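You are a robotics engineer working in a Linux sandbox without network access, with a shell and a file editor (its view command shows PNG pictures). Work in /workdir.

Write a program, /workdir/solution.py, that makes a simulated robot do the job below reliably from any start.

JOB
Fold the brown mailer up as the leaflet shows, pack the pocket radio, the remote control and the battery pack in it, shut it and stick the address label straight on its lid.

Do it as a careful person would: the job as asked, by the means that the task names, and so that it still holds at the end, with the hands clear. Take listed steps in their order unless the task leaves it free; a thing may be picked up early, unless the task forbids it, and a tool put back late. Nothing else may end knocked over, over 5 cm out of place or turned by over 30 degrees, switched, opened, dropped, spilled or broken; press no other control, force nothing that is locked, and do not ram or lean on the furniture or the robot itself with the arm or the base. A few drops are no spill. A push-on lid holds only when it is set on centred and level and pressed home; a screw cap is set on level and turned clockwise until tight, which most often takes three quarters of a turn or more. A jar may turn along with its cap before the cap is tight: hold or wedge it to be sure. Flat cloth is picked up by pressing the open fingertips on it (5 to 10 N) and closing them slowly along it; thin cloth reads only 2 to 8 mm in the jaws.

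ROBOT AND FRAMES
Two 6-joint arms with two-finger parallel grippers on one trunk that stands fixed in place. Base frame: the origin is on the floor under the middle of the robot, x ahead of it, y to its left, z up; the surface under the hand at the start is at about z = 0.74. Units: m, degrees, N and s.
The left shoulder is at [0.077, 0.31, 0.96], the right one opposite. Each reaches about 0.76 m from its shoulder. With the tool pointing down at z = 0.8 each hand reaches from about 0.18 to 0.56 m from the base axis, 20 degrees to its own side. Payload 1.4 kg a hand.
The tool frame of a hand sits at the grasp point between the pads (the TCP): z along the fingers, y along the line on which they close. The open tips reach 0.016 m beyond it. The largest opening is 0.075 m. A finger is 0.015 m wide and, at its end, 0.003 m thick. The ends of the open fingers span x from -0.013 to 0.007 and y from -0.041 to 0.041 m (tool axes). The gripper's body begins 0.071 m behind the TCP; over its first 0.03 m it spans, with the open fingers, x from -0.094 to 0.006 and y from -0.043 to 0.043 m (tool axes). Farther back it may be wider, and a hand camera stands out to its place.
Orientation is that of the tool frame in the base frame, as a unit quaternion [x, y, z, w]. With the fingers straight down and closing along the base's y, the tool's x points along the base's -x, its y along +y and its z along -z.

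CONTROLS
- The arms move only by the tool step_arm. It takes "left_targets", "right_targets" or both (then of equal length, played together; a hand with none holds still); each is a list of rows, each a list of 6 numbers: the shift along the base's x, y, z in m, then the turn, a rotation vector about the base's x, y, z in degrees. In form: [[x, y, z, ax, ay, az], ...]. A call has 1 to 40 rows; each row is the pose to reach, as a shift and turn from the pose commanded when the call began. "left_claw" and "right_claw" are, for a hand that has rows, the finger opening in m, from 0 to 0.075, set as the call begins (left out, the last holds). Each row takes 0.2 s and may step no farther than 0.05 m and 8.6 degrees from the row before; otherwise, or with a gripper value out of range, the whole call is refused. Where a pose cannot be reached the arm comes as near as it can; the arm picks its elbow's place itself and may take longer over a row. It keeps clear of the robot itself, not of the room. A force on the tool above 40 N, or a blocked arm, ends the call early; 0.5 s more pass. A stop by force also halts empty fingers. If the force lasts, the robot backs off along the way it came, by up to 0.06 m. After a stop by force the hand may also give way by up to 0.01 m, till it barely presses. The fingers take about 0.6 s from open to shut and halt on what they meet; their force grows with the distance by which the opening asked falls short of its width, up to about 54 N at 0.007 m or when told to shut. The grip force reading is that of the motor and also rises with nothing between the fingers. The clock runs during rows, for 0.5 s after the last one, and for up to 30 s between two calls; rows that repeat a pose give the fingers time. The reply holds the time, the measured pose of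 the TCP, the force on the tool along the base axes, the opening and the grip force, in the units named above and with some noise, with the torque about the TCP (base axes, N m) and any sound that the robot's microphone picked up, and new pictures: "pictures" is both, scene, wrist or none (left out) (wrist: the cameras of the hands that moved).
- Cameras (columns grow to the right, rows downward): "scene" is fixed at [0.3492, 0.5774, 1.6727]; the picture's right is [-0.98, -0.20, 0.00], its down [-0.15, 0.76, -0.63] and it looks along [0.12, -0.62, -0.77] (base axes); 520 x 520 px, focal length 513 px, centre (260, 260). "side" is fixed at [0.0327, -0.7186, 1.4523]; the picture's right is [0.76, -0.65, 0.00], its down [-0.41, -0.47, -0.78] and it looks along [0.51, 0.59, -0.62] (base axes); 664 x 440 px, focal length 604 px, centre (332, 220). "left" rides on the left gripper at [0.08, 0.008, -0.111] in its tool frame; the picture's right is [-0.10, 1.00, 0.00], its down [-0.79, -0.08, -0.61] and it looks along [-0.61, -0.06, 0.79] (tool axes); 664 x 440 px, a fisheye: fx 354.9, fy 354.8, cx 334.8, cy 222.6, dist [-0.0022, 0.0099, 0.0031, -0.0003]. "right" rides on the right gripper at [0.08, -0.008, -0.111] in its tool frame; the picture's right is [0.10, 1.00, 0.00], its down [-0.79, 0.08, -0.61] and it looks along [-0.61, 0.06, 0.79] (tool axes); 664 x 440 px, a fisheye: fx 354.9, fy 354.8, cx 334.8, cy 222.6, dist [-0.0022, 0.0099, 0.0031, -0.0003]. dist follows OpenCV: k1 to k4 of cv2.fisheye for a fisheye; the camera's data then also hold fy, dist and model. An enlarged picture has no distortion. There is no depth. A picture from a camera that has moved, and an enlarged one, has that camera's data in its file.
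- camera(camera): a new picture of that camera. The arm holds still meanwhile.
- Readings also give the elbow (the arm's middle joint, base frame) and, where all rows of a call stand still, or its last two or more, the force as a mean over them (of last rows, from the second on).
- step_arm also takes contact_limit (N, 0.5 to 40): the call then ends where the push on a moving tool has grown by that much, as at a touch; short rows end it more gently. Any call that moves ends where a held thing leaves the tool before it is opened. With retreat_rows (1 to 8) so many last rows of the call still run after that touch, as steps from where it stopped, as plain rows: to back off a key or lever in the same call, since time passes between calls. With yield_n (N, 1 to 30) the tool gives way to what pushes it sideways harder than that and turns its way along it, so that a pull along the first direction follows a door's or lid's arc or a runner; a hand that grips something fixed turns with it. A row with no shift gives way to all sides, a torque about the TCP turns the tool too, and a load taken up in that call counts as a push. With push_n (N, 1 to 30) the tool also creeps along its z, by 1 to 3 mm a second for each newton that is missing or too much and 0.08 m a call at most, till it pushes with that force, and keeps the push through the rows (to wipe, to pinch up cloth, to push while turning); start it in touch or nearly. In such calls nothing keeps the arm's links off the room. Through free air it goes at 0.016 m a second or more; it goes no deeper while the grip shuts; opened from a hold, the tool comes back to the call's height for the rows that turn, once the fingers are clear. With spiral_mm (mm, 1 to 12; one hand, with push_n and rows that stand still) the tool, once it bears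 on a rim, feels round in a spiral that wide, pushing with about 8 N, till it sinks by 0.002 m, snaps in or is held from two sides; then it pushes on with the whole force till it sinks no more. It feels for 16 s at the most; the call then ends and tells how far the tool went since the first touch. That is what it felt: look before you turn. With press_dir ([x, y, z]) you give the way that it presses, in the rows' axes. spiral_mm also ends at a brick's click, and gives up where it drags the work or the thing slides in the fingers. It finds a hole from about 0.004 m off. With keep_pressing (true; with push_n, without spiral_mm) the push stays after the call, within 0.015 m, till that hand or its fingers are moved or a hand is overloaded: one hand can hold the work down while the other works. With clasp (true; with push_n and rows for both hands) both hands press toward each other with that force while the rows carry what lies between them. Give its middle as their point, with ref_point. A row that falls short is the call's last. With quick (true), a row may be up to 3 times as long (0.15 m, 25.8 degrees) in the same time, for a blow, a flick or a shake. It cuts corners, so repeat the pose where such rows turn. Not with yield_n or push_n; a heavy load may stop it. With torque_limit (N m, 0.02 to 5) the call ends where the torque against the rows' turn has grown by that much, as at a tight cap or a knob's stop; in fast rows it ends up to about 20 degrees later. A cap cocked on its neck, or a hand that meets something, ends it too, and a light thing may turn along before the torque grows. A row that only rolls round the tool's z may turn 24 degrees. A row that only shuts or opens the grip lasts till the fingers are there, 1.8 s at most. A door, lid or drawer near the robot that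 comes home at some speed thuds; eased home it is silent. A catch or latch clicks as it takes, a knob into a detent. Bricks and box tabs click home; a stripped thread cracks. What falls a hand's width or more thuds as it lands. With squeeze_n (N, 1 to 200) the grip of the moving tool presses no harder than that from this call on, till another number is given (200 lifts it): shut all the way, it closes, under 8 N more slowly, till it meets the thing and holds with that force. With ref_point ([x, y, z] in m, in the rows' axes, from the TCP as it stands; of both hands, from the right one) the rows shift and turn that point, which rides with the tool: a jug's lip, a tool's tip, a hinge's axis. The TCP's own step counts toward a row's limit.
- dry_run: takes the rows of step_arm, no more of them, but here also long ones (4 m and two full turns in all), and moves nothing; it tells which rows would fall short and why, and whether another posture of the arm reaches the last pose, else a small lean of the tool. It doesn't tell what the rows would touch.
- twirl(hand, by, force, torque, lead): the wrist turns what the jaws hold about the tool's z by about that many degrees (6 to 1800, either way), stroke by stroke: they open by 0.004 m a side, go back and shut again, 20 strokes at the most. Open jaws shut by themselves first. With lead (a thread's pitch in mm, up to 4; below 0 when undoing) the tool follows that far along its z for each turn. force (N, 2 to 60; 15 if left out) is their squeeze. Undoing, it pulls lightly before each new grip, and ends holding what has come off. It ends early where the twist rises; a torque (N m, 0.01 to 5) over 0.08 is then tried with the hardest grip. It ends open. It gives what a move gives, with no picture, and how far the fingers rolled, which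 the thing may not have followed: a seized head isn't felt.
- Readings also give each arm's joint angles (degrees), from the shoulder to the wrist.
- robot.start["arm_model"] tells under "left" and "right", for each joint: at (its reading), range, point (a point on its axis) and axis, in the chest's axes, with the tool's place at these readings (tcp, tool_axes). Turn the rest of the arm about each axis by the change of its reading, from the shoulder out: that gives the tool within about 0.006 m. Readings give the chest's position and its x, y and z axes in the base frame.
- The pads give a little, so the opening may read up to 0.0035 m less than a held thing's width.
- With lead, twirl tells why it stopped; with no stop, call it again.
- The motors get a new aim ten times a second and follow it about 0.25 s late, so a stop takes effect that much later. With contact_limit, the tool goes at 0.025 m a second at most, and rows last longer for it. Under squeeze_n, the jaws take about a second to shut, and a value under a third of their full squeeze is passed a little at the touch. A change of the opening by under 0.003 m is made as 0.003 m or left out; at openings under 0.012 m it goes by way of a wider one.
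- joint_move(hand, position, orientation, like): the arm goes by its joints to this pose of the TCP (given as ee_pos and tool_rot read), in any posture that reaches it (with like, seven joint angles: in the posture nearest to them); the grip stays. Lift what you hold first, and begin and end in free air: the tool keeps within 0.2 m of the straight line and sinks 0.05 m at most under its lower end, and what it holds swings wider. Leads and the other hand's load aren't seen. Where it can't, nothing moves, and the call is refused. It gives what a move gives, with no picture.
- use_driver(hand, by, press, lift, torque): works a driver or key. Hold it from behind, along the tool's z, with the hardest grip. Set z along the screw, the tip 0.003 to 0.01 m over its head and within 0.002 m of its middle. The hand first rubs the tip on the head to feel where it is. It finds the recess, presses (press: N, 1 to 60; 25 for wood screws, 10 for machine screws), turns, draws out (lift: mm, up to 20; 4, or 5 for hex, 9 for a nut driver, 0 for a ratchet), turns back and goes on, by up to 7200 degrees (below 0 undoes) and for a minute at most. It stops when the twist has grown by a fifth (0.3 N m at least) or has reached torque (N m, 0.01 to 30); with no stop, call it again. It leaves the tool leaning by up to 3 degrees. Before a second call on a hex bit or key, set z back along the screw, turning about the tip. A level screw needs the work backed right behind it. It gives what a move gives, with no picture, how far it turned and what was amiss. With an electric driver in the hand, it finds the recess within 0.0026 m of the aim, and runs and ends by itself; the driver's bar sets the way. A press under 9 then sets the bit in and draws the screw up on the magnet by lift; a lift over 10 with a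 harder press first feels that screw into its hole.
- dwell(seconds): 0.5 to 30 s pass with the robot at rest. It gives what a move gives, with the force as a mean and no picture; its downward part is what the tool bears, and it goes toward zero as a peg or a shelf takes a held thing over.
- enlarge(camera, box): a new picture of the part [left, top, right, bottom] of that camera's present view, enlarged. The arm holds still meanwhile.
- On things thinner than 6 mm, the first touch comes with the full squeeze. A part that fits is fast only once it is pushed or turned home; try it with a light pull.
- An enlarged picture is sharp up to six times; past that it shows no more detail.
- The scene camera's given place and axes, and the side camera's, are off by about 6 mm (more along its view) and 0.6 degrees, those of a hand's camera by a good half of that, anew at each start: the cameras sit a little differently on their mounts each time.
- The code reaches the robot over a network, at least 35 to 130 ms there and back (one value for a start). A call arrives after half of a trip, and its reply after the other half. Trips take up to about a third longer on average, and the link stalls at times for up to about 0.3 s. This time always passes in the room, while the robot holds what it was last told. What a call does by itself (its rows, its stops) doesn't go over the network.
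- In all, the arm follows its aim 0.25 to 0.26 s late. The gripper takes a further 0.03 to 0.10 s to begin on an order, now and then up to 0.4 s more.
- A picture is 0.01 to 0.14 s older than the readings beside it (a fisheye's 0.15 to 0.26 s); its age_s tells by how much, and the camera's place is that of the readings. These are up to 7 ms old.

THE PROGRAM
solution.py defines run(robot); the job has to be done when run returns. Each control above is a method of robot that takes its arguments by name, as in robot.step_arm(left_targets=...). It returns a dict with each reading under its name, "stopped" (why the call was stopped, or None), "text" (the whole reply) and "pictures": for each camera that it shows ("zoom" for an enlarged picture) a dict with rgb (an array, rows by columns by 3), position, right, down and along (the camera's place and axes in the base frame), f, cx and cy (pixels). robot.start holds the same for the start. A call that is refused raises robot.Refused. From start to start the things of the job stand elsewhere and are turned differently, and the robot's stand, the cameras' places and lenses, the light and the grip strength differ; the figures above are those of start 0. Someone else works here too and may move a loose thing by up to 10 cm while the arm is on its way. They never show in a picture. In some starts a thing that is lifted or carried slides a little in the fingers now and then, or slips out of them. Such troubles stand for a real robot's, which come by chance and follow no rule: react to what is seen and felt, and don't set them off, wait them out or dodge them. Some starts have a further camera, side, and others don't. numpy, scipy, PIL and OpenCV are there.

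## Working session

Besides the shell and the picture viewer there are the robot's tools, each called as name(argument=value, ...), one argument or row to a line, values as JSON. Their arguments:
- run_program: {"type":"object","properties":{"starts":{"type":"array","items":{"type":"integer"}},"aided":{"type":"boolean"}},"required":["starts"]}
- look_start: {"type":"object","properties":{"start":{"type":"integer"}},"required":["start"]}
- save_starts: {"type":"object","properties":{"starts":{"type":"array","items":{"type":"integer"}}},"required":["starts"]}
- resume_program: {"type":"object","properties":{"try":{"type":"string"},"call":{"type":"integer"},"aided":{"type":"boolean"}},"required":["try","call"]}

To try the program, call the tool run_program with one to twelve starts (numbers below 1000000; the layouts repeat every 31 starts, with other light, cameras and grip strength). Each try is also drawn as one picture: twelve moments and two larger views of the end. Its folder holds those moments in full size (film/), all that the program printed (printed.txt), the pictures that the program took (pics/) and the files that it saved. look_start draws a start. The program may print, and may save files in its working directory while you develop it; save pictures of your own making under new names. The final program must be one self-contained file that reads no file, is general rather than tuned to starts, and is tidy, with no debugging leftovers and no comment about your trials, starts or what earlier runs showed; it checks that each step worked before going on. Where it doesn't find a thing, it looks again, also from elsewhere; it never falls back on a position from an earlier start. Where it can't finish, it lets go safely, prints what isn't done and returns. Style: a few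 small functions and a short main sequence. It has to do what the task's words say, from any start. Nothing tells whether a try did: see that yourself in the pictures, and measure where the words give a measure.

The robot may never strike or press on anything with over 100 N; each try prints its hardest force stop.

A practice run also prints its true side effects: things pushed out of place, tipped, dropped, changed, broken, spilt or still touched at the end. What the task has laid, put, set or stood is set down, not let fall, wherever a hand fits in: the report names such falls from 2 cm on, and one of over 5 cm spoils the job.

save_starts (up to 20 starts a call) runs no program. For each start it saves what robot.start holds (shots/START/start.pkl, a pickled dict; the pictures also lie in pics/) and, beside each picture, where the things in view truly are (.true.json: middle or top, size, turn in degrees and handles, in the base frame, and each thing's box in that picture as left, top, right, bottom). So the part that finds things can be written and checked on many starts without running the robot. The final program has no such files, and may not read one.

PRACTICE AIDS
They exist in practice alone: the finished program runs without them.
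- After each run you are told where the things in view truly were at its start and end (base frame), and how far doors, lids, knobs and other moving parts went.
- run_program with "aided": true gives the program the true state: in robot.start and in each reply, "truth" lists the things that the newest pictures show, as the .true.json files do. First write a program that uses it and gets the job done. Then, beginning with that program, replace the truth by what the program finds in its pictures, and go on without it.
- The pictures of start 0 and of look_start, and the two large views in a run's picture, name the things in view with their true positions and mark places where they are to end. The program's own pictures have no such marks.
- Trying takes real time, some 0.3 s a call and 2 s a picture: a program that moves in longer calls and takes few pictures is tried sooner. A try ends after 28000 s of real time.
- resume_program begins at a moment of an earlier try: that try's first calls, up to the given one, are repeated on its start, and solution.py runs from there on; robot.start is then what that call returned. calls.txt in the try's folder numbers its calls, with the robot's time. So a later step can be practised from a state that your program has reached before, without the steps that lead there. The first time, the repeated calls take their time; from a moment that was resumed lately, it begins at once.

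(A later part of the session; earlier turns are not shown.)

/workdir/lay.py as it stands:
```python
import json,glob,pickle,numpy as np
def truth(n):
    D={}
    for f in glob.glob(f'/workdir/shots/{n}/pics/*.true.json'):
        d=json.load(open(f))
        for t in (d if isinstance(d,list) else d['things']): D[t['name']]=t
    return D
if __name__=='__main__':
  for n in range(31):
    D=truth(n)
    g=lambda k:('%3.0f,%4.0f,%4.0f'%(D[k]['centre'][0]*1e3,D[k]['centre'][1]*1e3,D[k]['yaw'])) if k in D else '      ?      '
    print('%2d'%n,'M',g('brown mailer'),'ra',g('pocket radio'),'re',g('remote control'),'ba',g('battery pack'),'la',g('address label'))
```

```bash
cd /workdir; cat src/p4_job.py
```

```text
# ---------------------------------------------------------------- the job's state

SIZES = {"pocket radio": (90, 54, 16), "remote control": (124, 38, 16), "battery pack": (52, 30, 16)}


class Job(Robot):
    """The robot with what it knows of the mailer and the other things."""

    def __init__(self, link):
        super().__init__(link)
        self.mailer = Sheet("brown", mailer_panels(), 1.35, 2.7)
        self.fold, self.loose = self.mailer.state, {}
        keys = {place: (None, (0, 0), (1, 0), np.add(rectangle(6, 6), place))
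                for place in product(np.linspace(-52.2, 22.2, 7), (-10.4, 0, 10.4))}
        self.items = {"pocket radio": Sheet.plain("red", 90, 54, 8, 16), "remote control": Sheet("keys", keys, 16),
                      "battery pack": Sheet.plain("blue", 52, 30, 8, 12)}
        self.label = Sheet.plain("white", 100, 91, 75)
        self.label.yaws, self.label.least_match = (-135, -44), .75
        self.edge, self.views, self.last_taken = None, [], None

    @property
    def box(self):
        return self.mailer.place

    def tip(self, arm, at=(0, 0, 0)):
        """Where a point of a tool is in the mailer's frame."""
        return self.box.local(arm.point(at))

    def expect(self, name, angle, doubt=12):
        """Note what a fold should be by now; one with no doubt is fixed from here on."""
        self.fold[name] = angle
        self.loose = {key: value for key, value in (self.loose | {name: doubt}).items() if value}

    def look(self, *arms, or_else=()):
        """Correct the mailer's place and folds by what these hands' cameras show.

        or_else lists other states, as they would be had the last move failed.
        """
        self.views = [View(self, arm) for arm in arms or self.arms]
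        before, cover, results = dict(self.fold), coverage(self.mailer, self.views), []
        for guess in {}, *or_else:
            for shift, more, turn in (5, 1, 0), (20, 1.5, 0), (50, 1.5, 0), (50, 1.5, 25), (50, 1.5, -25):
                self.fold.update(before | guess)
                self.fold["yaw"] += turn
                folds = {name: more * doubt for name, doubt in (self.loose | dict.fromkeys(guess, 15)).items()}
                match = fit(self.mailer, self.views, folds | {"x": shift, "y": shift, "yaw": 1 + shift / 4})
                results.append((cover(self.fold) - 30 * bool(guess), match, dict(self.fold), dict(self.mailer.doubt)))
                if match > .85 - shift / 400:
                    break
        _, self.match, state, doubts = max(results, key=lambda result: result[0])
        self.fold.update(state if self.match > .6 else before)
        if self.match <= .6:
            raise Trouble("the mailer does not look as it should")
        self.loose = {name: max(4, doubts[name]) for name in self.loose}

    def ear_angle(self, name):
        """The fold of an ear, by its border against the card behind it; None if it isn't turned in."""
        angles = np.arange(36, 109, 3)
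        scores = np.array([self.views[0].contrast(self.mailer, self.fold | {name: angle}, name) for angle in angles])
        return angles[scores.argmax()] if scores.max() > np.median(scores) + .035 else None

    def review(self, *or_else):
        """Take both hands off to the sides and look."""
        self.step_back(*self.arms, claw=75)
        self.look(or_else=or_else)

    def lookout(self, arm):
        """A place beside and above the mailer from which a hand sees it."""
        place = Place(*np.clip(self.box.pose, (385, -100, -95), (450, 60, -85)))
        return place.aim((arm.side * 190, -35, 150), pointing(arm.side, 35, 12, -X))

    def step_back(self, *arms, claw=None):
        self.travel({arm: self.lookout(arm) for arm in arms}, claw=claw, rest=1)

    def let_go(self, arm, opening, up=80):
        self.go(arm, arm.aim.slack(), claw=opening, rest=2)
        self.go(arm, arm.aim.shifted(up * Z))

    def press(self, goals, force):
        """Come down slowly with shut fingers, each on its aim, and bear on what they meet."""
        self.move({arm: [aim.shifted(15 * Z)] for arm, aim in goals.items()}, claw=0)
        self.move({arm: [aim.shifted(-2 * Z)] for arm, aim in goals.items()}, step=5)
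        self.move({arm: [Aim(vec(*aim.tip[:2], arm.point()[2]), aim.axes, vec(0, 0, -force, 0, 0, 0))]
                   for arm, aim in goals.items()})


def viewpoint(target, tool, distance):
    """Aim from which a hand's camera sees a point of the base frame above its fingers."""
    return Aim(target - tool @ (vec(80, 0, -126) + distance * vec(-.42, 0, .91)), tool, np.zeros(6))


def seen_near(view, thing, spot, yaws, reach=(130, 130)):
    """Whether a view shows a thing near a spot; if so, its place is set."""
    if search(thing, view, spot - reach, spot + reach, yaws, 2, .12) < .5:
        return False
    thing.match = fit(thing, [view], {"x": 3, "y": 3, "yaw": 4}, (.5, .1), (5, 4, 3))
    return True


def lies_at(view, thing, pose, tolerance):
    """Whether a view shows such a thing at that pose, within so many mm and degrees."""
    thing = deepcopy(thing)
    return seen_near(view, thing, pose[:2], pose[2] + np.arange(-12, 13, 4)) and np.abs(thing.place.pose - pose).max() < tolerance


def spot_in(view, thing, spot):
    """Whether a view shows all of a thing clearly; the remote's keys fit both ways round, so its body decides."""
    if not seen_near(view, thing, spot, range(*thing.yaws, 4), (200, 260)):
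        return False
    if thing.tint == "keys":
        body, (x, y, yaw) = Sheet.plain(None, 122, 36, 15), thing.place.pose
        flipped = dict(x=x - 30 * cos(yaw), y=y - 30 * sin(yaw), yaw=yaw + 180)
        if view.contrast(body, thing.state | flipped | {"face": 0}, "face") > view.contrast(body, thing.state | {"face": 0}, "face") + .02:
            thing.put(**flipped)
    return thing.match > thing.least_match and sample(view.clear, view.project(thing.posed(thing.state)[0])).mean() > .93


def find(job, arm, things, around):
    """Look from one spot after another, round a point, until each of the things is seen."""
    for step in (0, 0), (80, -60), (-80, 50), (50, 100), (0, -130), (-100, -80), (-60, 160), (130, 40):
        spot = np.clip(around + vec(1, -arm.side) * step, (300, -560), (600, 560))
        outward = spin(2, np.degrees(np.arctan2(*(spot - arm.shoulder[:2])[::-1])) / 2 - 90)
        aims = [viewpoint(vec(*spot, TABLE + 40), outward @ closing_x(1, 0, pitch), 290) for pitch in (0, -10, -20, -30)]
        job.travel({arm: next((aim for aim in aims if arm.margin(aim) > 12), aims[-1])}, claw=75, rest=1)
        view = View(job, arm)
        things = {name: thing for name, thing in things.items() if not spot_in(view, thing, spot)}
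        if not things:
            return
    raise Trouble("not found: " + ", ".join(things))


def survey(job):
    """Look at the flat mailer from many poses to learn where the hands truly are; find all things."""
    views = []
    for aims in zip(survey_poses(-1), survey_poses(1)):
        job.travel(dict(zip(job.arms, aims)), claw=75, rest=1)
        views += [View(job, arm) for arm in job.arms]
    calibrate(job, job.mailer, views)
    job.edge = table_edge(views)
    find(job, job.left, job.items, vec(470, 290))
    find(job, job.right, {"address label": job.label}, vec(510, -410))


def rim(thing, length, width, height, shift=0):
    """Points round the top of a thing."""
    top = Sheet.plain(None, length, width, height)
    top.put(*thing.place.base(shift * Y)[:2], thing.state["yaw"])
    return top.posed(top.state)[0]


def neighbours(job, but=None):
    """Points round the label feeder and the things that still lie on the table."""
    rims = {name: rim(thing, *SIZES[name]) for name, thing in job.items.items()} | {"feeder": rim(job.label, 124, 146, 75, 27)}
    return np.concatenate([np.zeros((1, 3))] + [points for name, points in rims.items() if name != but])


def headroom(job, arm, aims, opening=0, but=None):
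    """How far an arm at these aims stays from the other things, the trunk and its joints' limits."""
    trunk = list(product((115, 140, 163), range(-400, 401, 20), (815, 845, 868)))
    shoulder = [arm.shoulder + (125 * cos(a), 125 * sin(a), z) for a in range(-90, 91, 10) for z in (-90, -50, -15)]
    points = np.r_[neighbours(job, but), trunk, shoulder]
    return min(2 * arm.margin(*aims), *[clearance(arm, aim, opening, points) for aim in aims])


def roomy_y(job, x, yaw, wish):
    """The y nearest the wish at which the mailer lies well clear of its neighbours."""
    others = neighbours(job)[:, :2]

    def merit(y):
        points = job.mailer.posed(job.fold | {"x": x, "y": y, "yaw": yaw})[0]
        points = points[points[:, 2] < TABLE + 25, :2]
        return min(25, np.linalg.norm(points[:, None] - others, axis=2).min()) - abs(y - wish) / 10

    return max(job.fold["y"] + np.arange(-60, 61, 10), key=merit)
```

```bash
cd /workdir; cat src/p2_eyes.py; cat dev.py; cat dv/base.py
```

```text
# ---------------------------------------------------------------- shapes

def rectangle(length, width):
    return [(a * length / 2, b * width / 2) for a, b in ((-1, -1), (1, -1), (1, 1), (-1, 1))]


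def mailer_panels():
    """Each panel's parent, a point and the direction of its hinge, and its outline when flat."""
    def both_halves(half):
        return half + [(-x, y) for x, y in half[::-1]]

    ear = [(95, 57), (142, 57.5), (145, 60), (145, 104), (120, 119), (95, 120)]
    panels = {
        "base": (None, (0, 0), (1, 0), rectangle(196.6, 108)),
        "front": ("base", (0, -54), (-1, 0), both_halves([(3, -112), (7, -114.5), (10, -121.5), (95, -121.5), (95, -54)])),
        "back": ("base", (0, 54), (1, 0), both_halves([(95, 54), (95, 122.2)])),
        "lid": ("back", (0, 122.2), (1, 0), both_halves([(87.3, 122.2), (87.3, 227.4)])),
        "flap": ("lid", (0, 227.4), (1, 0), both_halves([(83, 227.4), (83, 271), (80.5, 280), (74, 286.5), (65, 289)]))}
    right = {
        "front ear": ("front", 95, [(x, -y) for x, y in ear]),
        "back ear": ("back", 95, ear),
        "outer": ("base", 98.3, [(98.3, -55), (166.3, -55), (166.3, 55), (98.3, 55)]),
        "top": ("outer", 166.3, [(166.3, -51.5), (173.1, -51.5), (173.1, 51.5), (166.3, 51.5)]),
        "inner": ("top", 173.1, [(173.1, -51.5), (240, -48.5), (240, 48.5), (173.1, 51.5)]),
        "wing": ("lid", 87.3, [(87.3, 125), (104, 128.5), (120, 138), (135, 151.5), (147, 168), (147, 199), (87.3, 219.5)])}
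    for (name, (parent, hinge, outline)), (word, s) in product(right.items(), (("left", -1), ("right", 1))):
        panels[f"{word} {name}"] = (parent if parent in panels else f"{word} {parent}", (s * hinge, 0), (0, -s),
                                    [(s * x, y) for x, y in outline])
    return panels


class Sheet:
    """Hinged panels of one tint; its state is its place and the angle of each fold."""

    def __init__(self, tint, panels, height, thickness=0.0):
        self.tint, self.panels, self.height, self.thickness = tint, panels, height, thickness
        self.state = dict.fromkeys(["x", "y", "yaw", *panels], 0.0)
        self.doubt, self.yaws, self.least_match = {}, (-180, 0), .3
        samples = []
        for k, (*_, outline) in enumerate(panels.values()):
            for a, b in zip(np.array(outline), np.roll(outline, -1, 0)):
                length = np.linalg.norm(b - a)
                samples += [(k, *(a + t * (b - a)), 0, *(b - a) / length, 0)
                            for t in np.linspace(0, 1, int(length / 6) + 2)[:-1]]
        self.owner, self.points, self.along = np.split(np.array(samples), [1, 4], 1)
        self.owner = self.owner.ravel().astype(int)

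    @classmethod
    def plain(cls, tint, length, width, height, thickness=0):
        return cls(tint, {"face": (None, (0, 0), (1, 0), rectangle(length, width))}, height, thickness)

    @property
    def place(self):
        return Place(self.state["x"], self.state["y"], self.state["yaw"])

    def put(self, x, y, yaw):
        self.state.update(x=x, y=y, yaw=yaw)
        return self.place

    def posed(self, state, points=None):
        """Points round all panels in the base frame, with the axes of the panel of each."""
        frames = {None: (spin(2, state["yaw"]), vec(state["x"], state["y"], TABLE + self.height))}
        for name, (parent, hinge, (a, b), _) in self.panels.items():
            R, origin = frames[parent]
            folded = R @ spin(abs(b), (a + b) * state[name])
            frames[name] = folded, origin + (R - folded) @ vec(*hinge, 0)
        R, origin = (np.array([frames[name][i] for name in self.panels])[self.owner] for i in (0, 1))
        return np.einsum("nij,nj->ni", R, self.points if points is None else points) + origin, R

    def draw(self, pixels, shape):
        mask = np.zeros(shape, np.uint8)
        for k in range(len(self.panels)):
            cv2.fillPoly(mask, [np.round((pixels[self.owner == k] - .5) * 8).astype(np.int32)], 1, shift=3)
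        return mask


def block(low, high):
    return np.array(list(product(*zip(low, high))), float)


def hulls(arm, q, opening):
    """Corners of convex parts round an arm: fingers, rail, motor, camera, wrist and forearm."""
    _, elbow, forearm, wrist, hand = arm.links(arm.bent(q))
    finger = np.r_[block((-7, -1, 1), (7, 4, 1)), block((-93, -1, -70), (7, 24, -70))] + Y * opening / 2
    parts = [(hand, finger), (hand, finger * vec(1, -1, 1)), (hand, block((-97, -50, -101), (8, 50, -72))),
             (hand, block((-74, -30, -215), (-14, 30, -100))), (hand, block((-18, -22, -152), (96, 22, -116))),
             (wrist, block((-94, -32, -32), (32, 32, 32))), (forearm, block((-34, -38, -34), (34, 38, 74))),
             (elbow, block((-34, -34, -40), (34, 34, FORE)))]
    return [corners @ R.T + origin + arm.shift for (origin, R), corners in parts]


def clearance(arm, aim, opening, points):
    """About how far an arm at an aim stays from all these points."""
    if arm.margin(aim) < 0:
        return -99
    faces = [ConvexHull(part).equations for part in hulls(arm, arm.joints(aim), opening)]
    return min((points @ planes[:, :3].T + planes[:, 3]).max(1).min() for planes in faces)


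# ---------------------------------------------------------------- pictures

CHROMA = {"brown": (.145, .23), "red": (.85, .03), "blue": (-.42, -.47)}    # log R/G, log G/B, against the table


def sample(image, pixels):
    x, y = (pixels - .5).astype(np.float32).reshape(len(pixels), -1, 2).transpose(2, 0, 1)
    return cv2.remap(image, x, y, cv2.INTER_LINEAR).reshape(pixels.shape[:-1])


def disc(radius):
    return cv2.getStructuringElement(cv2.MORPH_ELLIPSE, (2 * int(radius) + 1,) * 2)


class View:
    """A picture from a hand's camera, and where that camera truly was."""

    def __init__(self, robot, arm, picture=None):
        self.lens = picture or robot.link.camera(camera=arm.name)["pictures"][arm.name]
        self.arm, self.q = arm, arm.q
        (tip, R), other = arm.read, robot.other(arm)
        self.mount = (R.T @ (np.array(self.lens["position"]) * 1e3 - tip),
                      R.T @ np.array([self.lens[key] for key in ("right", "down", "along")]).T)
        logs = np.log(cv2.GaussianBlur(self.lens["rgb"].astype(np.float32), (0, 0), .9) + 8)
        self.light, self.chroma = logs.mean(-1), logs[..., :2] - logs[..., 1:]
        grey = (abs(self.chroma - (.03, .06)) < (.1, .11)).all(-1) & (self.light > 4.4)
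        self.chroma -= np.median(self.chroma[grey], 0) if grey.any() else 0
        self.in_way = (arm, arm.q, arm.opening, 3), (other, other.q, other.opening, None)
        self.locate()
        self.hide_arms()

    def hide_arms(self):
        """Mark the pixels that the robot's own parts may cover."""
        self.clear = np.pad(np.ones_like(self.light)[1:-1, 1:-1], 1)
        for arm, q, opening, count in self.in_way:
            for part in hulls(arm, q, opening)[:count]:
                points = np.linspace(part[:, None], part[None], 7).reshape(-1, 3)
                points = points[(points - self.position) @ self.axes[:, 2] > 0]
                if len(points):
                    cv2.fillConvexPoly(self.clear, cv2.convexHull(self.project(points).astype(np.int32)), 0)
        self.clear = cv2.erode(self.clear, disc(6))

    def locate(self):
        tip, R = self.arm.pose(self.q)
        self.position = tip + R @ (self.mount[0] + self.arm.mounting[:3])
        self.axes, self.nudge = R @ rot(self.arm.mounting[3:]) @ self.mount[1], np.zeros(6)

    def project(self, points):
        seen = (points - self.position - self.nudge[:3]) @ (self.axes @ rot(self.nudge[3:]))
        radius = np.linalg.norm(seen[..., :2], axis=-1, keepdims=True) + 1e-9
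        angle = np.minimum(np.arctan2(radius, seen[..., 2:]), 1.7)
        angle *= np.polyval([*self.lens["dist"][::-1], 1], angle ** 2)
        return seen[..., :2] * angle / radius * (self.lens["f"], self.lens["fy"]) + (self.lens["cx"], self.lens["cy"])

    def tint(self, name):
        """How much each pixel looks like that colour, from 0 to 1."""
        if name == "keys":
            ground = cv2.morphologyEx(self.light, cv2.MORPH_CLOSE, disc(9))
            return np.clip((ground - self.light) / .4 - .1, 0, 1) * (ground > 3.7) * (1 - cv2.dilate(self.tint("red"), disc(3)))
        if name == "white":
            light = cv2.morphologyEx(self.light, cv2.MORPH_CLOSE, disc(5))
            return np.clip((np.exp(light) - 50) / 130, 0, 1) * (1 - self.tint("brown"))
        a, b = vec(*CHROMA[name]) / np.sum(np.square(CHROMA[name]))
        along, across = self.chroma @ np.float32([a, b]), self.chroma @ np.float32([-b, a])
        return np.clip(np.minimum(along, 3.5 - 1.5 * along) - np.maximum(0, 3 * abs(across) - .75), 0, 1)

    def borders(self, sheet, state):
        """Pixels round a sheet's panels, the directions across their borders, and which ones show."""
        points, R = sheet.posed(state)
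        pixels = self.project(points)
        out = (self.project(points + np.einsum("nij,nj->ni", R, sheet.along)) - pixels) @ [[0, 1], [-1, 0]]
        size = np.linalg.norm(out, axis=1)
        return pixels, out / (size[:, None] + 1e-9), (size > .25) & (sample(self.clear, pixels) > .5)

    def contrast(self, sheet, state, name):
        """How clearly the brightness steps along the border of one panel."""
        pixels, out, shown = (part[sheet.owner == list(sheet.panels).index(name)] for part in self.borders(sheet, state))
        profile = sample(self.light, pixels[:, None] + np.arange(-4, 5)[:, None] * out[:, None])
        return np.where(shown, np.minimum(abs(profile[:, 3:] - profile[:, :-3]).max(1), .3), .1).mean()

    def outline(self, sheet, state):
        """Which of a sheet's points lie on its outline here, on which face, and which way is out."""
        (points, R), (pixels, out, shown) = sheet.posed(state), self.borders(sheet, state)
        mask = sheet.draw(pixels, self.light.shape).astype(np.float32)
        covered = sample(mask, pixels[:, None] + vec(-7, -3, 3, 7)[:, None] * out[:, None]) > .5
        ahead, behind = covered[:, 2:].any(1), covered[:, :2].any(1)
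        picks = (ahead != behind) & shown
        out[ahead] *= -1
        face = np.sign(((self.project(points + R[..., 2]) - pixels) * out).sum(1))
        return picks, sheet.points + np.outer(face * sheet.thickness / 2, Z), out

    def edges(self, sheet, state, tint, reach):
        """Look across a sheet's outline for where its tint ends."""
        picks, local, out = self.outline(sheet, state)
        pixels = self.project(sheet.posed(state, local)[0])
        steps = np.arange(-reach - 3, reach + 3.1, .5)
        across = pixels[:, None] + steps[:, None] * out[:, None]
        profile = sample(tint, across)
        drop = (profile[:, :-12] - profile[:, 12:] + profile[:, 4:-8] - profile[:, 8:-4]) / 2
        drop *= sample(self.clear, across[:, 6:-6])
        best = np.argmax(drop * (1 - .3 * abs(steps[6:-6]) / (reach + 3)), 1)
        found = picks & (drop.max(1) > .25)
        return found, local, out[found], (pixels + steps[6:-6][best, None] * out)[found], picks.sum()


def misfit(view, sheet, state, edges):
    found, local, out, pixels, _ = edges
    return ((view.project(sheet.posed(state, local)[0][found]) - pixels) * out).sum(1)


def solve(residual, values, mean, spread, scale):
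    """One round of robust least squares with normal priors; returns the values and their doubt."""
    errors = residual(values)
    slopes = np.array([residual(values + 1e-3 * d) - errors for d in np.diag(spread)]).T * 1e3
    step = np.zeros(len(values))
    for _ in range(5):
        weighted = slopes.T * .25 / (1 + ((errors + slopes @ step) / scale) ** 2)
        covariance = np.linalg.inv(weighted @ slopes + np.eye(len(values)))
        step = covariance @ ((mean - values) / spread - weighted @ errors)
    return values + step * spread, np.sqrt(np.diag(covariance)) * spread


def coverage(sheet, views):
    """A measure of how much of its tint, and how little else, a sheet covers in a given state."""
    gains = [((view.tint(sheet.tint) - .55) * view.clear)[::2, ::2] for view in views]

    def cover(state):
        points = sheet.posed(state)[0]
        return sum((gain * sheet.draw(view.project(points) / 2, gain.shape)).sum() for view, gain in zip(views, gains))

    return cover


def climb(sheet, cover, spread):
    """Move each uncertain value in turn to where the sheet covers best."""
    state = dict(sheet.state)
    for size, name in product((.5, .5, .25, .25, .12, .12), spread):
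        if size * spread[name] > 1:
            trials = [{**state, name: state[name] + k * size * spread[name]} for k in range(-4, 5)]
            state = max(trials, key=lambda s: cover(s) - 12 * ((s[name] - sheet.state[name]) / spread[name]) ** 2)
    return state


def fit(sheet, views, spread, loose=(1.5, .35), reaches=(12, 8, 5, 3)):
    """Set a sheet's state by its outline in the views; returns the share of the outline that fits."""
    tints, n = [view.tint(sheet.tint) for view in views], len(spread)
    sizes = np.r_[list(spread.values()), np.tile(np.repeat(loose, 3), len(views))]
    mean = np.r_[[sheet.state[name] for name in spread], np.zeros(6 * len(views))]
    start = climb(sheet, coverage(sheet, views), spread)
    values = np.r_[[start[name] for name in spread], mean[n:]]

    def apply(values):
        sheet.state.update(zip(spread, map(float, values)))
        for view, nudge in zip(views, values[n:].reshape(-1, 6)):
            view.nudge = nudge

    def residual(values):
        apply(values)
        return np.concatenate([misfit(view, sheet, sheet.state, view.found) for view in views])

    for reach in reaches:
        apply(values)
        for view, tint in zip(views, tints):
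            view.found = view.edges(sheet, sheet.state, tint, reach)
        values, doubts = solve(residual, values, mean, sizes, max(1, reach / 4))
    sheet.doubt.update(zip(spread, doubts))
    return (abs(residual(values)) < 2).sum() / max(20, sum(view.found[-1] for view in views))


def search(sheet, view, low, high, yaws, cell, hidden):
    """Put a flat sheet where it best matches a map of its level; returns the correlation there.

    What the view doesn't show is taken to have the tint `hidden`.
    """
    xs, ys = (np.arange(a, b, cell) for a, b in zip(low, high))
    pixels = view.project(np.stack(np.meshgrid(xs, ys, [TABLE + sheet.height]), -1)[:, :, 0])
    plan = sample(view.clear * (view.tint(sheet.tint) - hidden), pixels)
    size = np.linalg.norm(sheet.points, axis=1).max()
    rim = max(9, size / 6) / cell
    half = int(size / cell + rim) + 2
    scores = []
    for yaw in yaws:
        pixels = sheet.posed(dict.fromkeys(sheet.state, 0) | {"yaw": yaw})[0][:, :2] / cell + half + .5
        mask = cv2.resize(sheet.draw(3 * pixels, (6 * half + 3,) * 2).astype(np.float32), None, None, 1 / 3, 1 / 3, cv2.INTER_AREA)
        window = cv2.dilate(np.ceil(mask), disc(rim))
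        pattern = mask - window * mask.sum() / window.sum()
        match, mean, power = (cv2.filter2D(image, -1, kernel, borderType=cv2.BORDER_CONSTANT) for image, kernel in (
            (plan, pattern / np.sqrt((pattern ** 2).sum() * window.sum())), (plan, window / window.sum()),
            (plan ** 2, window / window.sum())))
        scores.append((*cv2.minMaxLoc(match / np.sqrt(power - mean ** 2 + hidden ** 2))[1::2], yaw))
    score, (i, j), yaw = max(scores)
    sheet.put(xs[i], ys[j], yaw)
    return score
import pickle,glob,sys,time
for f in sorted(glob.glob('/workdir/src/p*.py')): exec(compile(open(f).read(),f,'exec'))
from lay import truth
np.set_printoptions(precision=2,suppress=True,linewidth=170)
class Still:
    def __init__(s,n): s.start=pickle.load(open(f'/workdir/shots/{n}/start.pkl','rb'))
def start(n):
    r=Robot(Still(n)); return r,[View(r,a,r.link.start['pictures'][a.name]) for a in r.arms]
def tile(ims,cols,fn='v/a.png',sc=1):
    ims=[cv2.resize(i,None,fx=sc,fy=sc,interpolation=cv2.INTER_AREA) for i in ims]; ims+=[ims[0]*0]*(-len(ims)%cols)
    cv2.imwrite(fn,np.vstack([np.hstack(ims[i:i+cols]) for i in range(0,len(ims),cols)])[...,::-1])
def saved(run,n):
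    r,_=start(n); K=pickle.load(open(f'runs/{run}_start{n}/views.pkl','rb')); V=[]
    for k in K[:14]:
        a=getattr(r,k['arm']); a.q,a.read,a.opening=k['q'],k['read'],75; r.other(a).q=k['other']; v=View(r,a,k['lens']); v.k=k; V.append(v)
    return r,V,Sheet('brown',mailer_panels(),1.35,2.7)
sys.modules['sol']=sys.modules[__name__]
class Replay:
    def __init__(s,c): s.start=Still(0).start; s.seen=list(c['seen'])
    def camera(s,camera):
        p=next(p for p in s.seen if p['arm']==camera); return {'pictures':{camera:dict(p['lens'],rgb=cv2.imdecode(p['jpg'],1))}}
def case(run,k):
    c=pickle.load(open(glob.glob(f'/workdir/runs/{run}*/cases.pkl')[0],'rb'))[k]; job=Job(Replay(c)); job.__dict__.update(pickle.loads(c['job']),link=job.link); return job,c
def overlay(view,sheet,state=None,col=(0,255,0)):
    im=view.lens['rgb'].copy(); px=view.project(sheet.posed(state or sheet.state)[0])
    for k in range(len(sheet.panels)): cv2.polylines(im,[np.round((px[sheet.owner==k]-.5)*8).astype(np.int32)],True,col,1,cv2.LINE_AA,3)
    return im
def view_of(job,p):
    a=getattr(job,p['arm']); L=p['lens']
    if 'q' in p: a.q,a.read=p['q'],p['read']
    else:
        Rc=np.array([L[k] for k in('right','down','along')]).T; r0=Robot(Still(0)); v0=View(r0,getattr(r0,p['arm']),r0.link.start['pictures'][p['arm']])
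        R=Rc@v0.mount[1].T; tip=np.array(L['position'])*1e3-R@v0.mount[0]; a.read=(tip,R); a.q=a.inverse(tip,R)
    return View(job,a,dict(L,rgb=cv2.imdecode(p['jpg'],1)))


import pickle, time, sys, glob, traceback, copy
np.set_printoptions(precision=1, suppress=True, linewidth=200)
LOG=open('log.txt','w',buffering=1)
import types; sys.modules['sol']=types.ModuleType('sol')
for _n,_c in list(globals().items()):
    if isinstance(_c,type) and _c.__module__==__name__: _c.__module__='sol'; setattr(sys.modules['sol'],_n,_c)
_print=print
def log(*a): _print(*a,file=LOG)
def short(n): return ''.join(w[0].upper() if w in('left','right') else w[:2] for w in n.split())
def print(*a,**k):
    _print(*a,**k); log('PRINT',*a)
class Link:
    def __init__(s, r): s.r=r; s.start=r.start; s.Refused=r.Refused; s.n=0; s.truth={}; s.last=r.start; s.pics=0
    def __getattr__(s, n):
        if n.startswith('__'): raise AttributeError(n)
        def f(**k):
            a=getattr(s.r,n)(**k); s.last=a if 'time_s' in a else s.last; s.call=a; s.n+=1; s.pics+=len(a.get('pictures') or ())
            if a.get('pictures'): s.truth.update({t['name']:t for t in a.get('truth') or ()})
            return a
        return f
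def true_folds(T):
    D={}
    for n,t in T.items():
        if 'now' in t:
            n=n[13:].replace(' wall top',' top').replace(' wall','').replace('tuck ','').replace('lid wing','wing'); D[n]=t['now']
    return D
def where():
    return '<'.join('%s:%d'%(f.name,f.lineno) for f in traceback.extract_stack()[::-1] if f.name not in('where','step_back','review','fold_left','fold_right','lock_left','lock_right','raise_walls','shear','play','move','go','both','travel','dlook','dplay','run','<module>','<lambda>','attempt','dfind','drive') and 'solution' in f.filename)
def dump(job):
    link,job.link=job.link,None
    try: return pickle.dumps({k:v for k,v in job.__dict__.items() if k!='views'})
    finally: job.link=link
_look,_play,_View,_find=Job.look,Robot.play,View,find
SEEN=[]; CASES=[]
class View(_View):
    def __init__(s,robot,arm,picture=None):
        super().__init__(robot,arm,picture); SEEN.append(dict(arm=arm.name,q=arm.q,read=arm.read,lens={k:v for k,v in s.lens.items() if k!='rgb'},jpg=cv2.imencode('.png',s.lens['rgb'])[1]))
def dlook(job,*a,**k):
    job.link.truth={}; SEEN.clear(); before=dump(job); b=dict(job.fold); t=time.process_time(); err=None
    try: r=_look(job,*a,**k)
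    except Trouble as e: err=e
    T=job.link.truth; F=true_folds(T); m=T.get('brown mailer')
    CASES.append(dict(job=before,seen=list(SEEN),truth=copy.deepcopy(T),where=where(),after=dict(job.fold)))
    txt=' '.join('%s=%.0f>%.0f(%s)~%.0f'%(short(n),b[n],job.fold[n],'%.0f'%F[n] if n in F else '?',job.mailer.doubt.get(n,0)) for n in job.mailer.panels if abs(job.fold[n])>2.5 or abs(F.get(n,0))>2.5)
    log('LOOK',len(CASES)-1,'#%d'%job.link.n,where(),'m%.2f'%getattr(job,'match',0),'%.1fs'%(time.process_time()-t),vec(b['x'],b['y'],b['yaw']),'>',job.box.pose,'err',job.box.pose-vec(m['centre'][0]*1e3,m['centre'][1]*1e3,m['yaw']) if m else '?',txt)
    if err: raise err
    return r
Job.look=dlook
_ear=Job.ear_angle
def dear(job,name):
    a=_ear(job,name); log('EAR',name,a,true_folds(job.link.truth).get(name)); return a
Job.ear_angle=dear
def dfind(job,arm,things,*a):
    job.link.truth={}; SEEN.clear(); before=dump(job)
    try: return _find(job,arm,things,*a)
    finally:
        T=job.link.truth; CASES.append(dict(job=before,seen=list(SEEN),truth=copy.deepcopy(T),where=where()))
        for n,t in things.items(): log('FIND',len(CASES)-1,len(SEEN),n,t.place.pose,t.place.pose-vec(*np.array(T[n]['centre'][:2])*1e3,T[n]['yaw']) if n in T else '?')
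find=dfind
_sn=seen_near
def seen_near(view,thing,spot,*a):
    r=_sn(view,thing,spot,*a); log('NEAR',where()[:40],r,thing.place.pose[:2]-spot,round(thing.state['yaw']),'m%.2f'%getattr(thing,'match',0)); return r
def keep(job,arm=None):
    job.link.truth={}; View(job,arm or job.right)
    CASES.append(dict(job=dump(job),seen=SEEN[-1:],truth=copy.deepcopy(job.link.truth),where=where())); log('KEEP',len(CASES)-1,where())
def dplay(job,rows,options):
    e=''
    try: _play(job,rows,options)
    except Trouble as x: e='!! '+str(x); raise
    finally:
        log('  #%d t%.0f'%(job.link.n,job.link.last['time_s']),where(),*['%s%s>%s o%.1f f%s s%.0f'%(a.name[0].upper(),job.box.local(rows[a][-1].tip).round().astype(int),job.tip(a).round().astype(int),a.opening,(job.box.axes.T@a.force()).round().astype(int),a.strain) for a in rows],job.link.last.get('heard') or '',e,(job.link.last.get('stopped') or '')[:40],*['other s%.0f'%a.strain for a in job.arms if a not in rows and a.aim.load.any()])
        if WATCH&{f.name for f in traceback.extract_stack()}: watch(job)
AT=[]; WATCH=set(); CAMS=['scene']
def watch(job):
    job.link.truth={}; last=job.link.last
    for c in CAMS:
        if c in job.link.start['pictures'] or c in('left','right','scene'): job.link.camera(camera=c)
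    job.link.last=last
    T=job.link.truth; F=true_folds(T); m=T.get('brown mailer')
    def tb(n):
        if 'brown mailer '+n not in T or not m: return ''
        return ' %s@%s'%(short(n),Place(m['centre'][0]*1e3,m['centre'][1]*1e3,m['yaw']).local(np.array(T['brown mailer '+n]['centre'])*1e3).round(1))
    log('    W',*[tb(n) for n in AT],' '.join('%s=%.0f'%(short(n),v) for n,v in F.items() if abs(v)>2.5 and (n in job.loose or abs(v-job.fold.get(n,0))>8)),(job.box.pose-vec(m['centre'][0]*1e3,m['centre'][1]*1e3,m['yaw'])).round() if m else '')
Robot.play=dplay
def drive(r,FROM=None,upto=99,steps=None):
    job=Job(Link(r)); first=0; marks=[]; t0=time.time()
    if r.start['time_s']>0:
        for f in glob.glob(f'/workdir/runs/{FROM}_*/marks.pkl'):
            for t,k,n,state,pos in pickle.load(open(f,'rb')):
                if abs(t-r.start['time_s'])<.06 and np.allclose(pos,r.start['left_ee_pos'],atol=3e-4): job.__dict__.update(pickle.loads(state),link=job.link); first=k; job.link.n=n
        assert first,'no mark'
    try:
        for k,step in list(enumerate(STEPS))[first:upto] if steps is None else enumerate(steps,first):
            log('STEP',k,step.__name__); attempt(job,step)
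            job.link.dwell(seconds=.5); marks.append((job.link.last['time_s'],k+1,job.link.n,dump(job),job.link.last['left_ee_pos'])); log('MARK',k+1,'call',job.link.n,'t',job.link.last['time_s'],'real %.0f'%(time.time()-t0),'pics',job.link.pics)
        print('all done',job.link.n,'calls')
    except Trouble as e: print('FAILED',k,step.__name__,e); log('FAILED',e)
    except Exception: _print(traceback.format_exc()[-900:]); log(traceback.format_exc())
    pickle.dump(marks,open('marks.pkl','wb')); pickle.dump(CASES,open('cases.pkl','wb'))
```

```bash
cd /workdir; grep -E "NEAR|FIND" runs/127_start1/log.txt | head -30; grep -E "NEAR|FIND" runs/127_start4/log.txt | head -20; ls runs/127_start1 runs/127_start1/pics | head -60
```

```text
NEAR seen_near:1896<spot_in:818<find:836<surv False [86. 90.] -136 m0.00
NEAR seen_near:1896<spot_in:818<find:836<surv True [-59.1  70. ] -92 m0.94
NEAR seen_near:1896<spot_in:818<find:836<surv True [ 5.7 49.4] -72 m0.63
NEAR seen_near:1896<spot_in:818<find:836<surv False [-38. -92.] -64 m0.00
NEAR seen_near:1896<spot_in:818<find:836<surv True [-92.2 -10.1] -97 m0.97
NEAR seen_near:1896<spot_in:818<find:836<surv False [ 108. -120.] -48 m0.97
NEAR seen_near:1896<spot_in:818<find:836<surv False [ 34. -28.] -44 m0.97
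NEAR seen_near:1896<spot_in:818<find:836<surv True [-71.6 119.5] -97 m0.73
NEAR seen_near:1896<spot_in:818<find:836<surv False [-110. -120.] -96 m0.73
NEAR seen_near:1896<spot_in:818<find:836<surv False [ 116. -134.] -8 m0.73
FIND 0 8 pocket radio [716. 196.  -8.] [ 421. -130.   89.]
FIND 0 8 remote control [410.9 360.  -92.4] [ 4.9  1.  -0.4]
FIND 0 8 battery pack [475.7 339.4 -72. ] [ 3.7  3.4 -1. ]
NEAR seen_near:1896<spot_in:818<find:836<surv False [90. 92.] -136 m0.73
NEAR seen_near:1896<spot_in:818<find:836<surv True [-58.7  69.7] -92 m0.91
NEAR seen_near:1896<spot_in:818<find:836<surv True [ 7.8 49.4] -72 m0.60
NEAR seen_near:1896<spot_in:818<find:836<surv False [-38. -92.] -64 m0.73
NEAR seen_near:1896<spot_in:818<find:836<surv True [-91.1 -10. ] -97 m0.94
NEAR seen_near:1896<spot_in:818<find:836<surv False [ 108. -120.] -44 m0.94
NEAR seen_near:1896<spot_in:818<find:836<surv False [100. -68.] -180 m0.94
NEAR seen_near:1896<spot_in:818<find:836<surv True [-70.9 119.5] -97 m0.73
NEAR seen_near:1896<spot_in:818<find:836<surv False [-108. -120.] -96 m0.73
NEAR seen_near:1896<spot_in:818<find:836<surv False [ 118. -134.] -8 m0.73
FIND 2 8 pocket radio [718. 196.  -8.] [ 423. -130.   89.]
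FIND 2 8 remote control [411.3 359.7 -92.3] [ 5.3  0.7 -0.3]
FIND 2 8 battery pack [477.8 339.4 -72. ] [ 5.8  3.4 -1. ]
NEAR seen_near:1896<spot_in:818<find:836<surv False [-122.  -68.] -84 m0.73
NEAR seen_near:1896<spot_in:818<find:836<surv True [-58.3  69.8] -93 m0.93
NEAR seen_near:1896<spot_in:818<find:836<surv True [ 8.3 49.4] -72 m0.60
NEAR seen_near:1896<spot_in:818<find:836<surv False [-38. -92.] -64 m0.73
NEAR seen_near:1896<spot_in:818<find:836<surv False [  84. -116.] -8 m0.00
NEAR seen_near:1896<spot_in:818<find:836<surv True [-93.6 -72.4] -89 m0.94
NEAR seen_near:1896<spot_in:818<find:836<surv True [ -24.1 -139.5] -80 m0.53
NEAR seen_near:1896<spot_in:818<find:836<surv False [  96. -128.] -12 m0.00
NEAR seen_near:1896<spot_in:818<find:836<surv True [-114.6 -149.2] -70 m0.71
NEAR seen_near:1896<spot_in:818<find:836<surv False [ 92. 108.] -132 m0.71
NEAR seen_near:1896<spot_in:818<find:836<surv False [-110. -138.] -96 m0.71
NEAR seen_near:1896<spot_in:818<find:836<surv True [-93.7 -22.5] -70 m0.90
NEAR seen_near:1896<spot_in:818<find:836<surv False [ 104. -102.] -40 m0.90
NEAR seen_near:1896<spot_in:818<find:836<surv False [ 106. -126.] -48 m0.90
FIND 0 8 pocket radio [706. 204. -48.] [424.  21.  22.]
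FIND 0 8 remote control [376.4 217.6 -89.1] [-4.6  3.6 -0.1]
FIND 0 8 battery pack [445.9 150.5 -79.8] [-6.1  5.5 -0.8]
NEAR seen_near:1896<spot_in:818<find:836<surv False [  80. -110.] -8 m0.90
NEAR seen_near:1896<spot_in:818<find:836<surv True [-93.5 -72. ] -89 m0.88
NEAR seen_near:1896<spot_in:818<find:836<surv True [ -24.6 -139.1] -80 m0.45
NEAR seen_near:1896<spot_in:818<find:836<surv False [  90. -126.] -12 m0.90
NEAR seen_near:1896<spot_in:818<find:836<surv True [-113.4 -151.7] -70 m0.68
NEAR seen_near:1896<spot_in:818<find:836<surv False [ 92. 108.] -168 m0.68
NEAR seen_near:1896<spot_in:818<find:836<surv False [-110. -138.] -96 m0.68
runs/127_start1:
calls.txt
cases.pkl
film
film.png
log.txt
marks.pkl
pics
printed.txt
solution.py

runs/127_start1/pics:
000_left.json
000_left.png
000_right.json
000_right.png
000_scene.json
000_scene.png
000_side.json
000_side.png
002_left.json
002_left.png
003_right.json
003_right.png
005_left.json
005_left.png
006_right.json
006_right.png
009_left.json
009_left.png
010_right.json
010_right.png
012_left.json
012_left.png
013_right.json
013_right.png
015_left.json
015_left.png
016_right.json
016_right.png
019_left.json
019_left.png
020_right.json
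020_right.png
022_left.json
022_left.png
023_right.json
023_right.png
026_left.json
026_left.png
028_left.json
028_left.png
030_left.json
030_left.png
033_left.json
033_left.png
035_left.json
035_left.png
038_left.json
038_left.png
```

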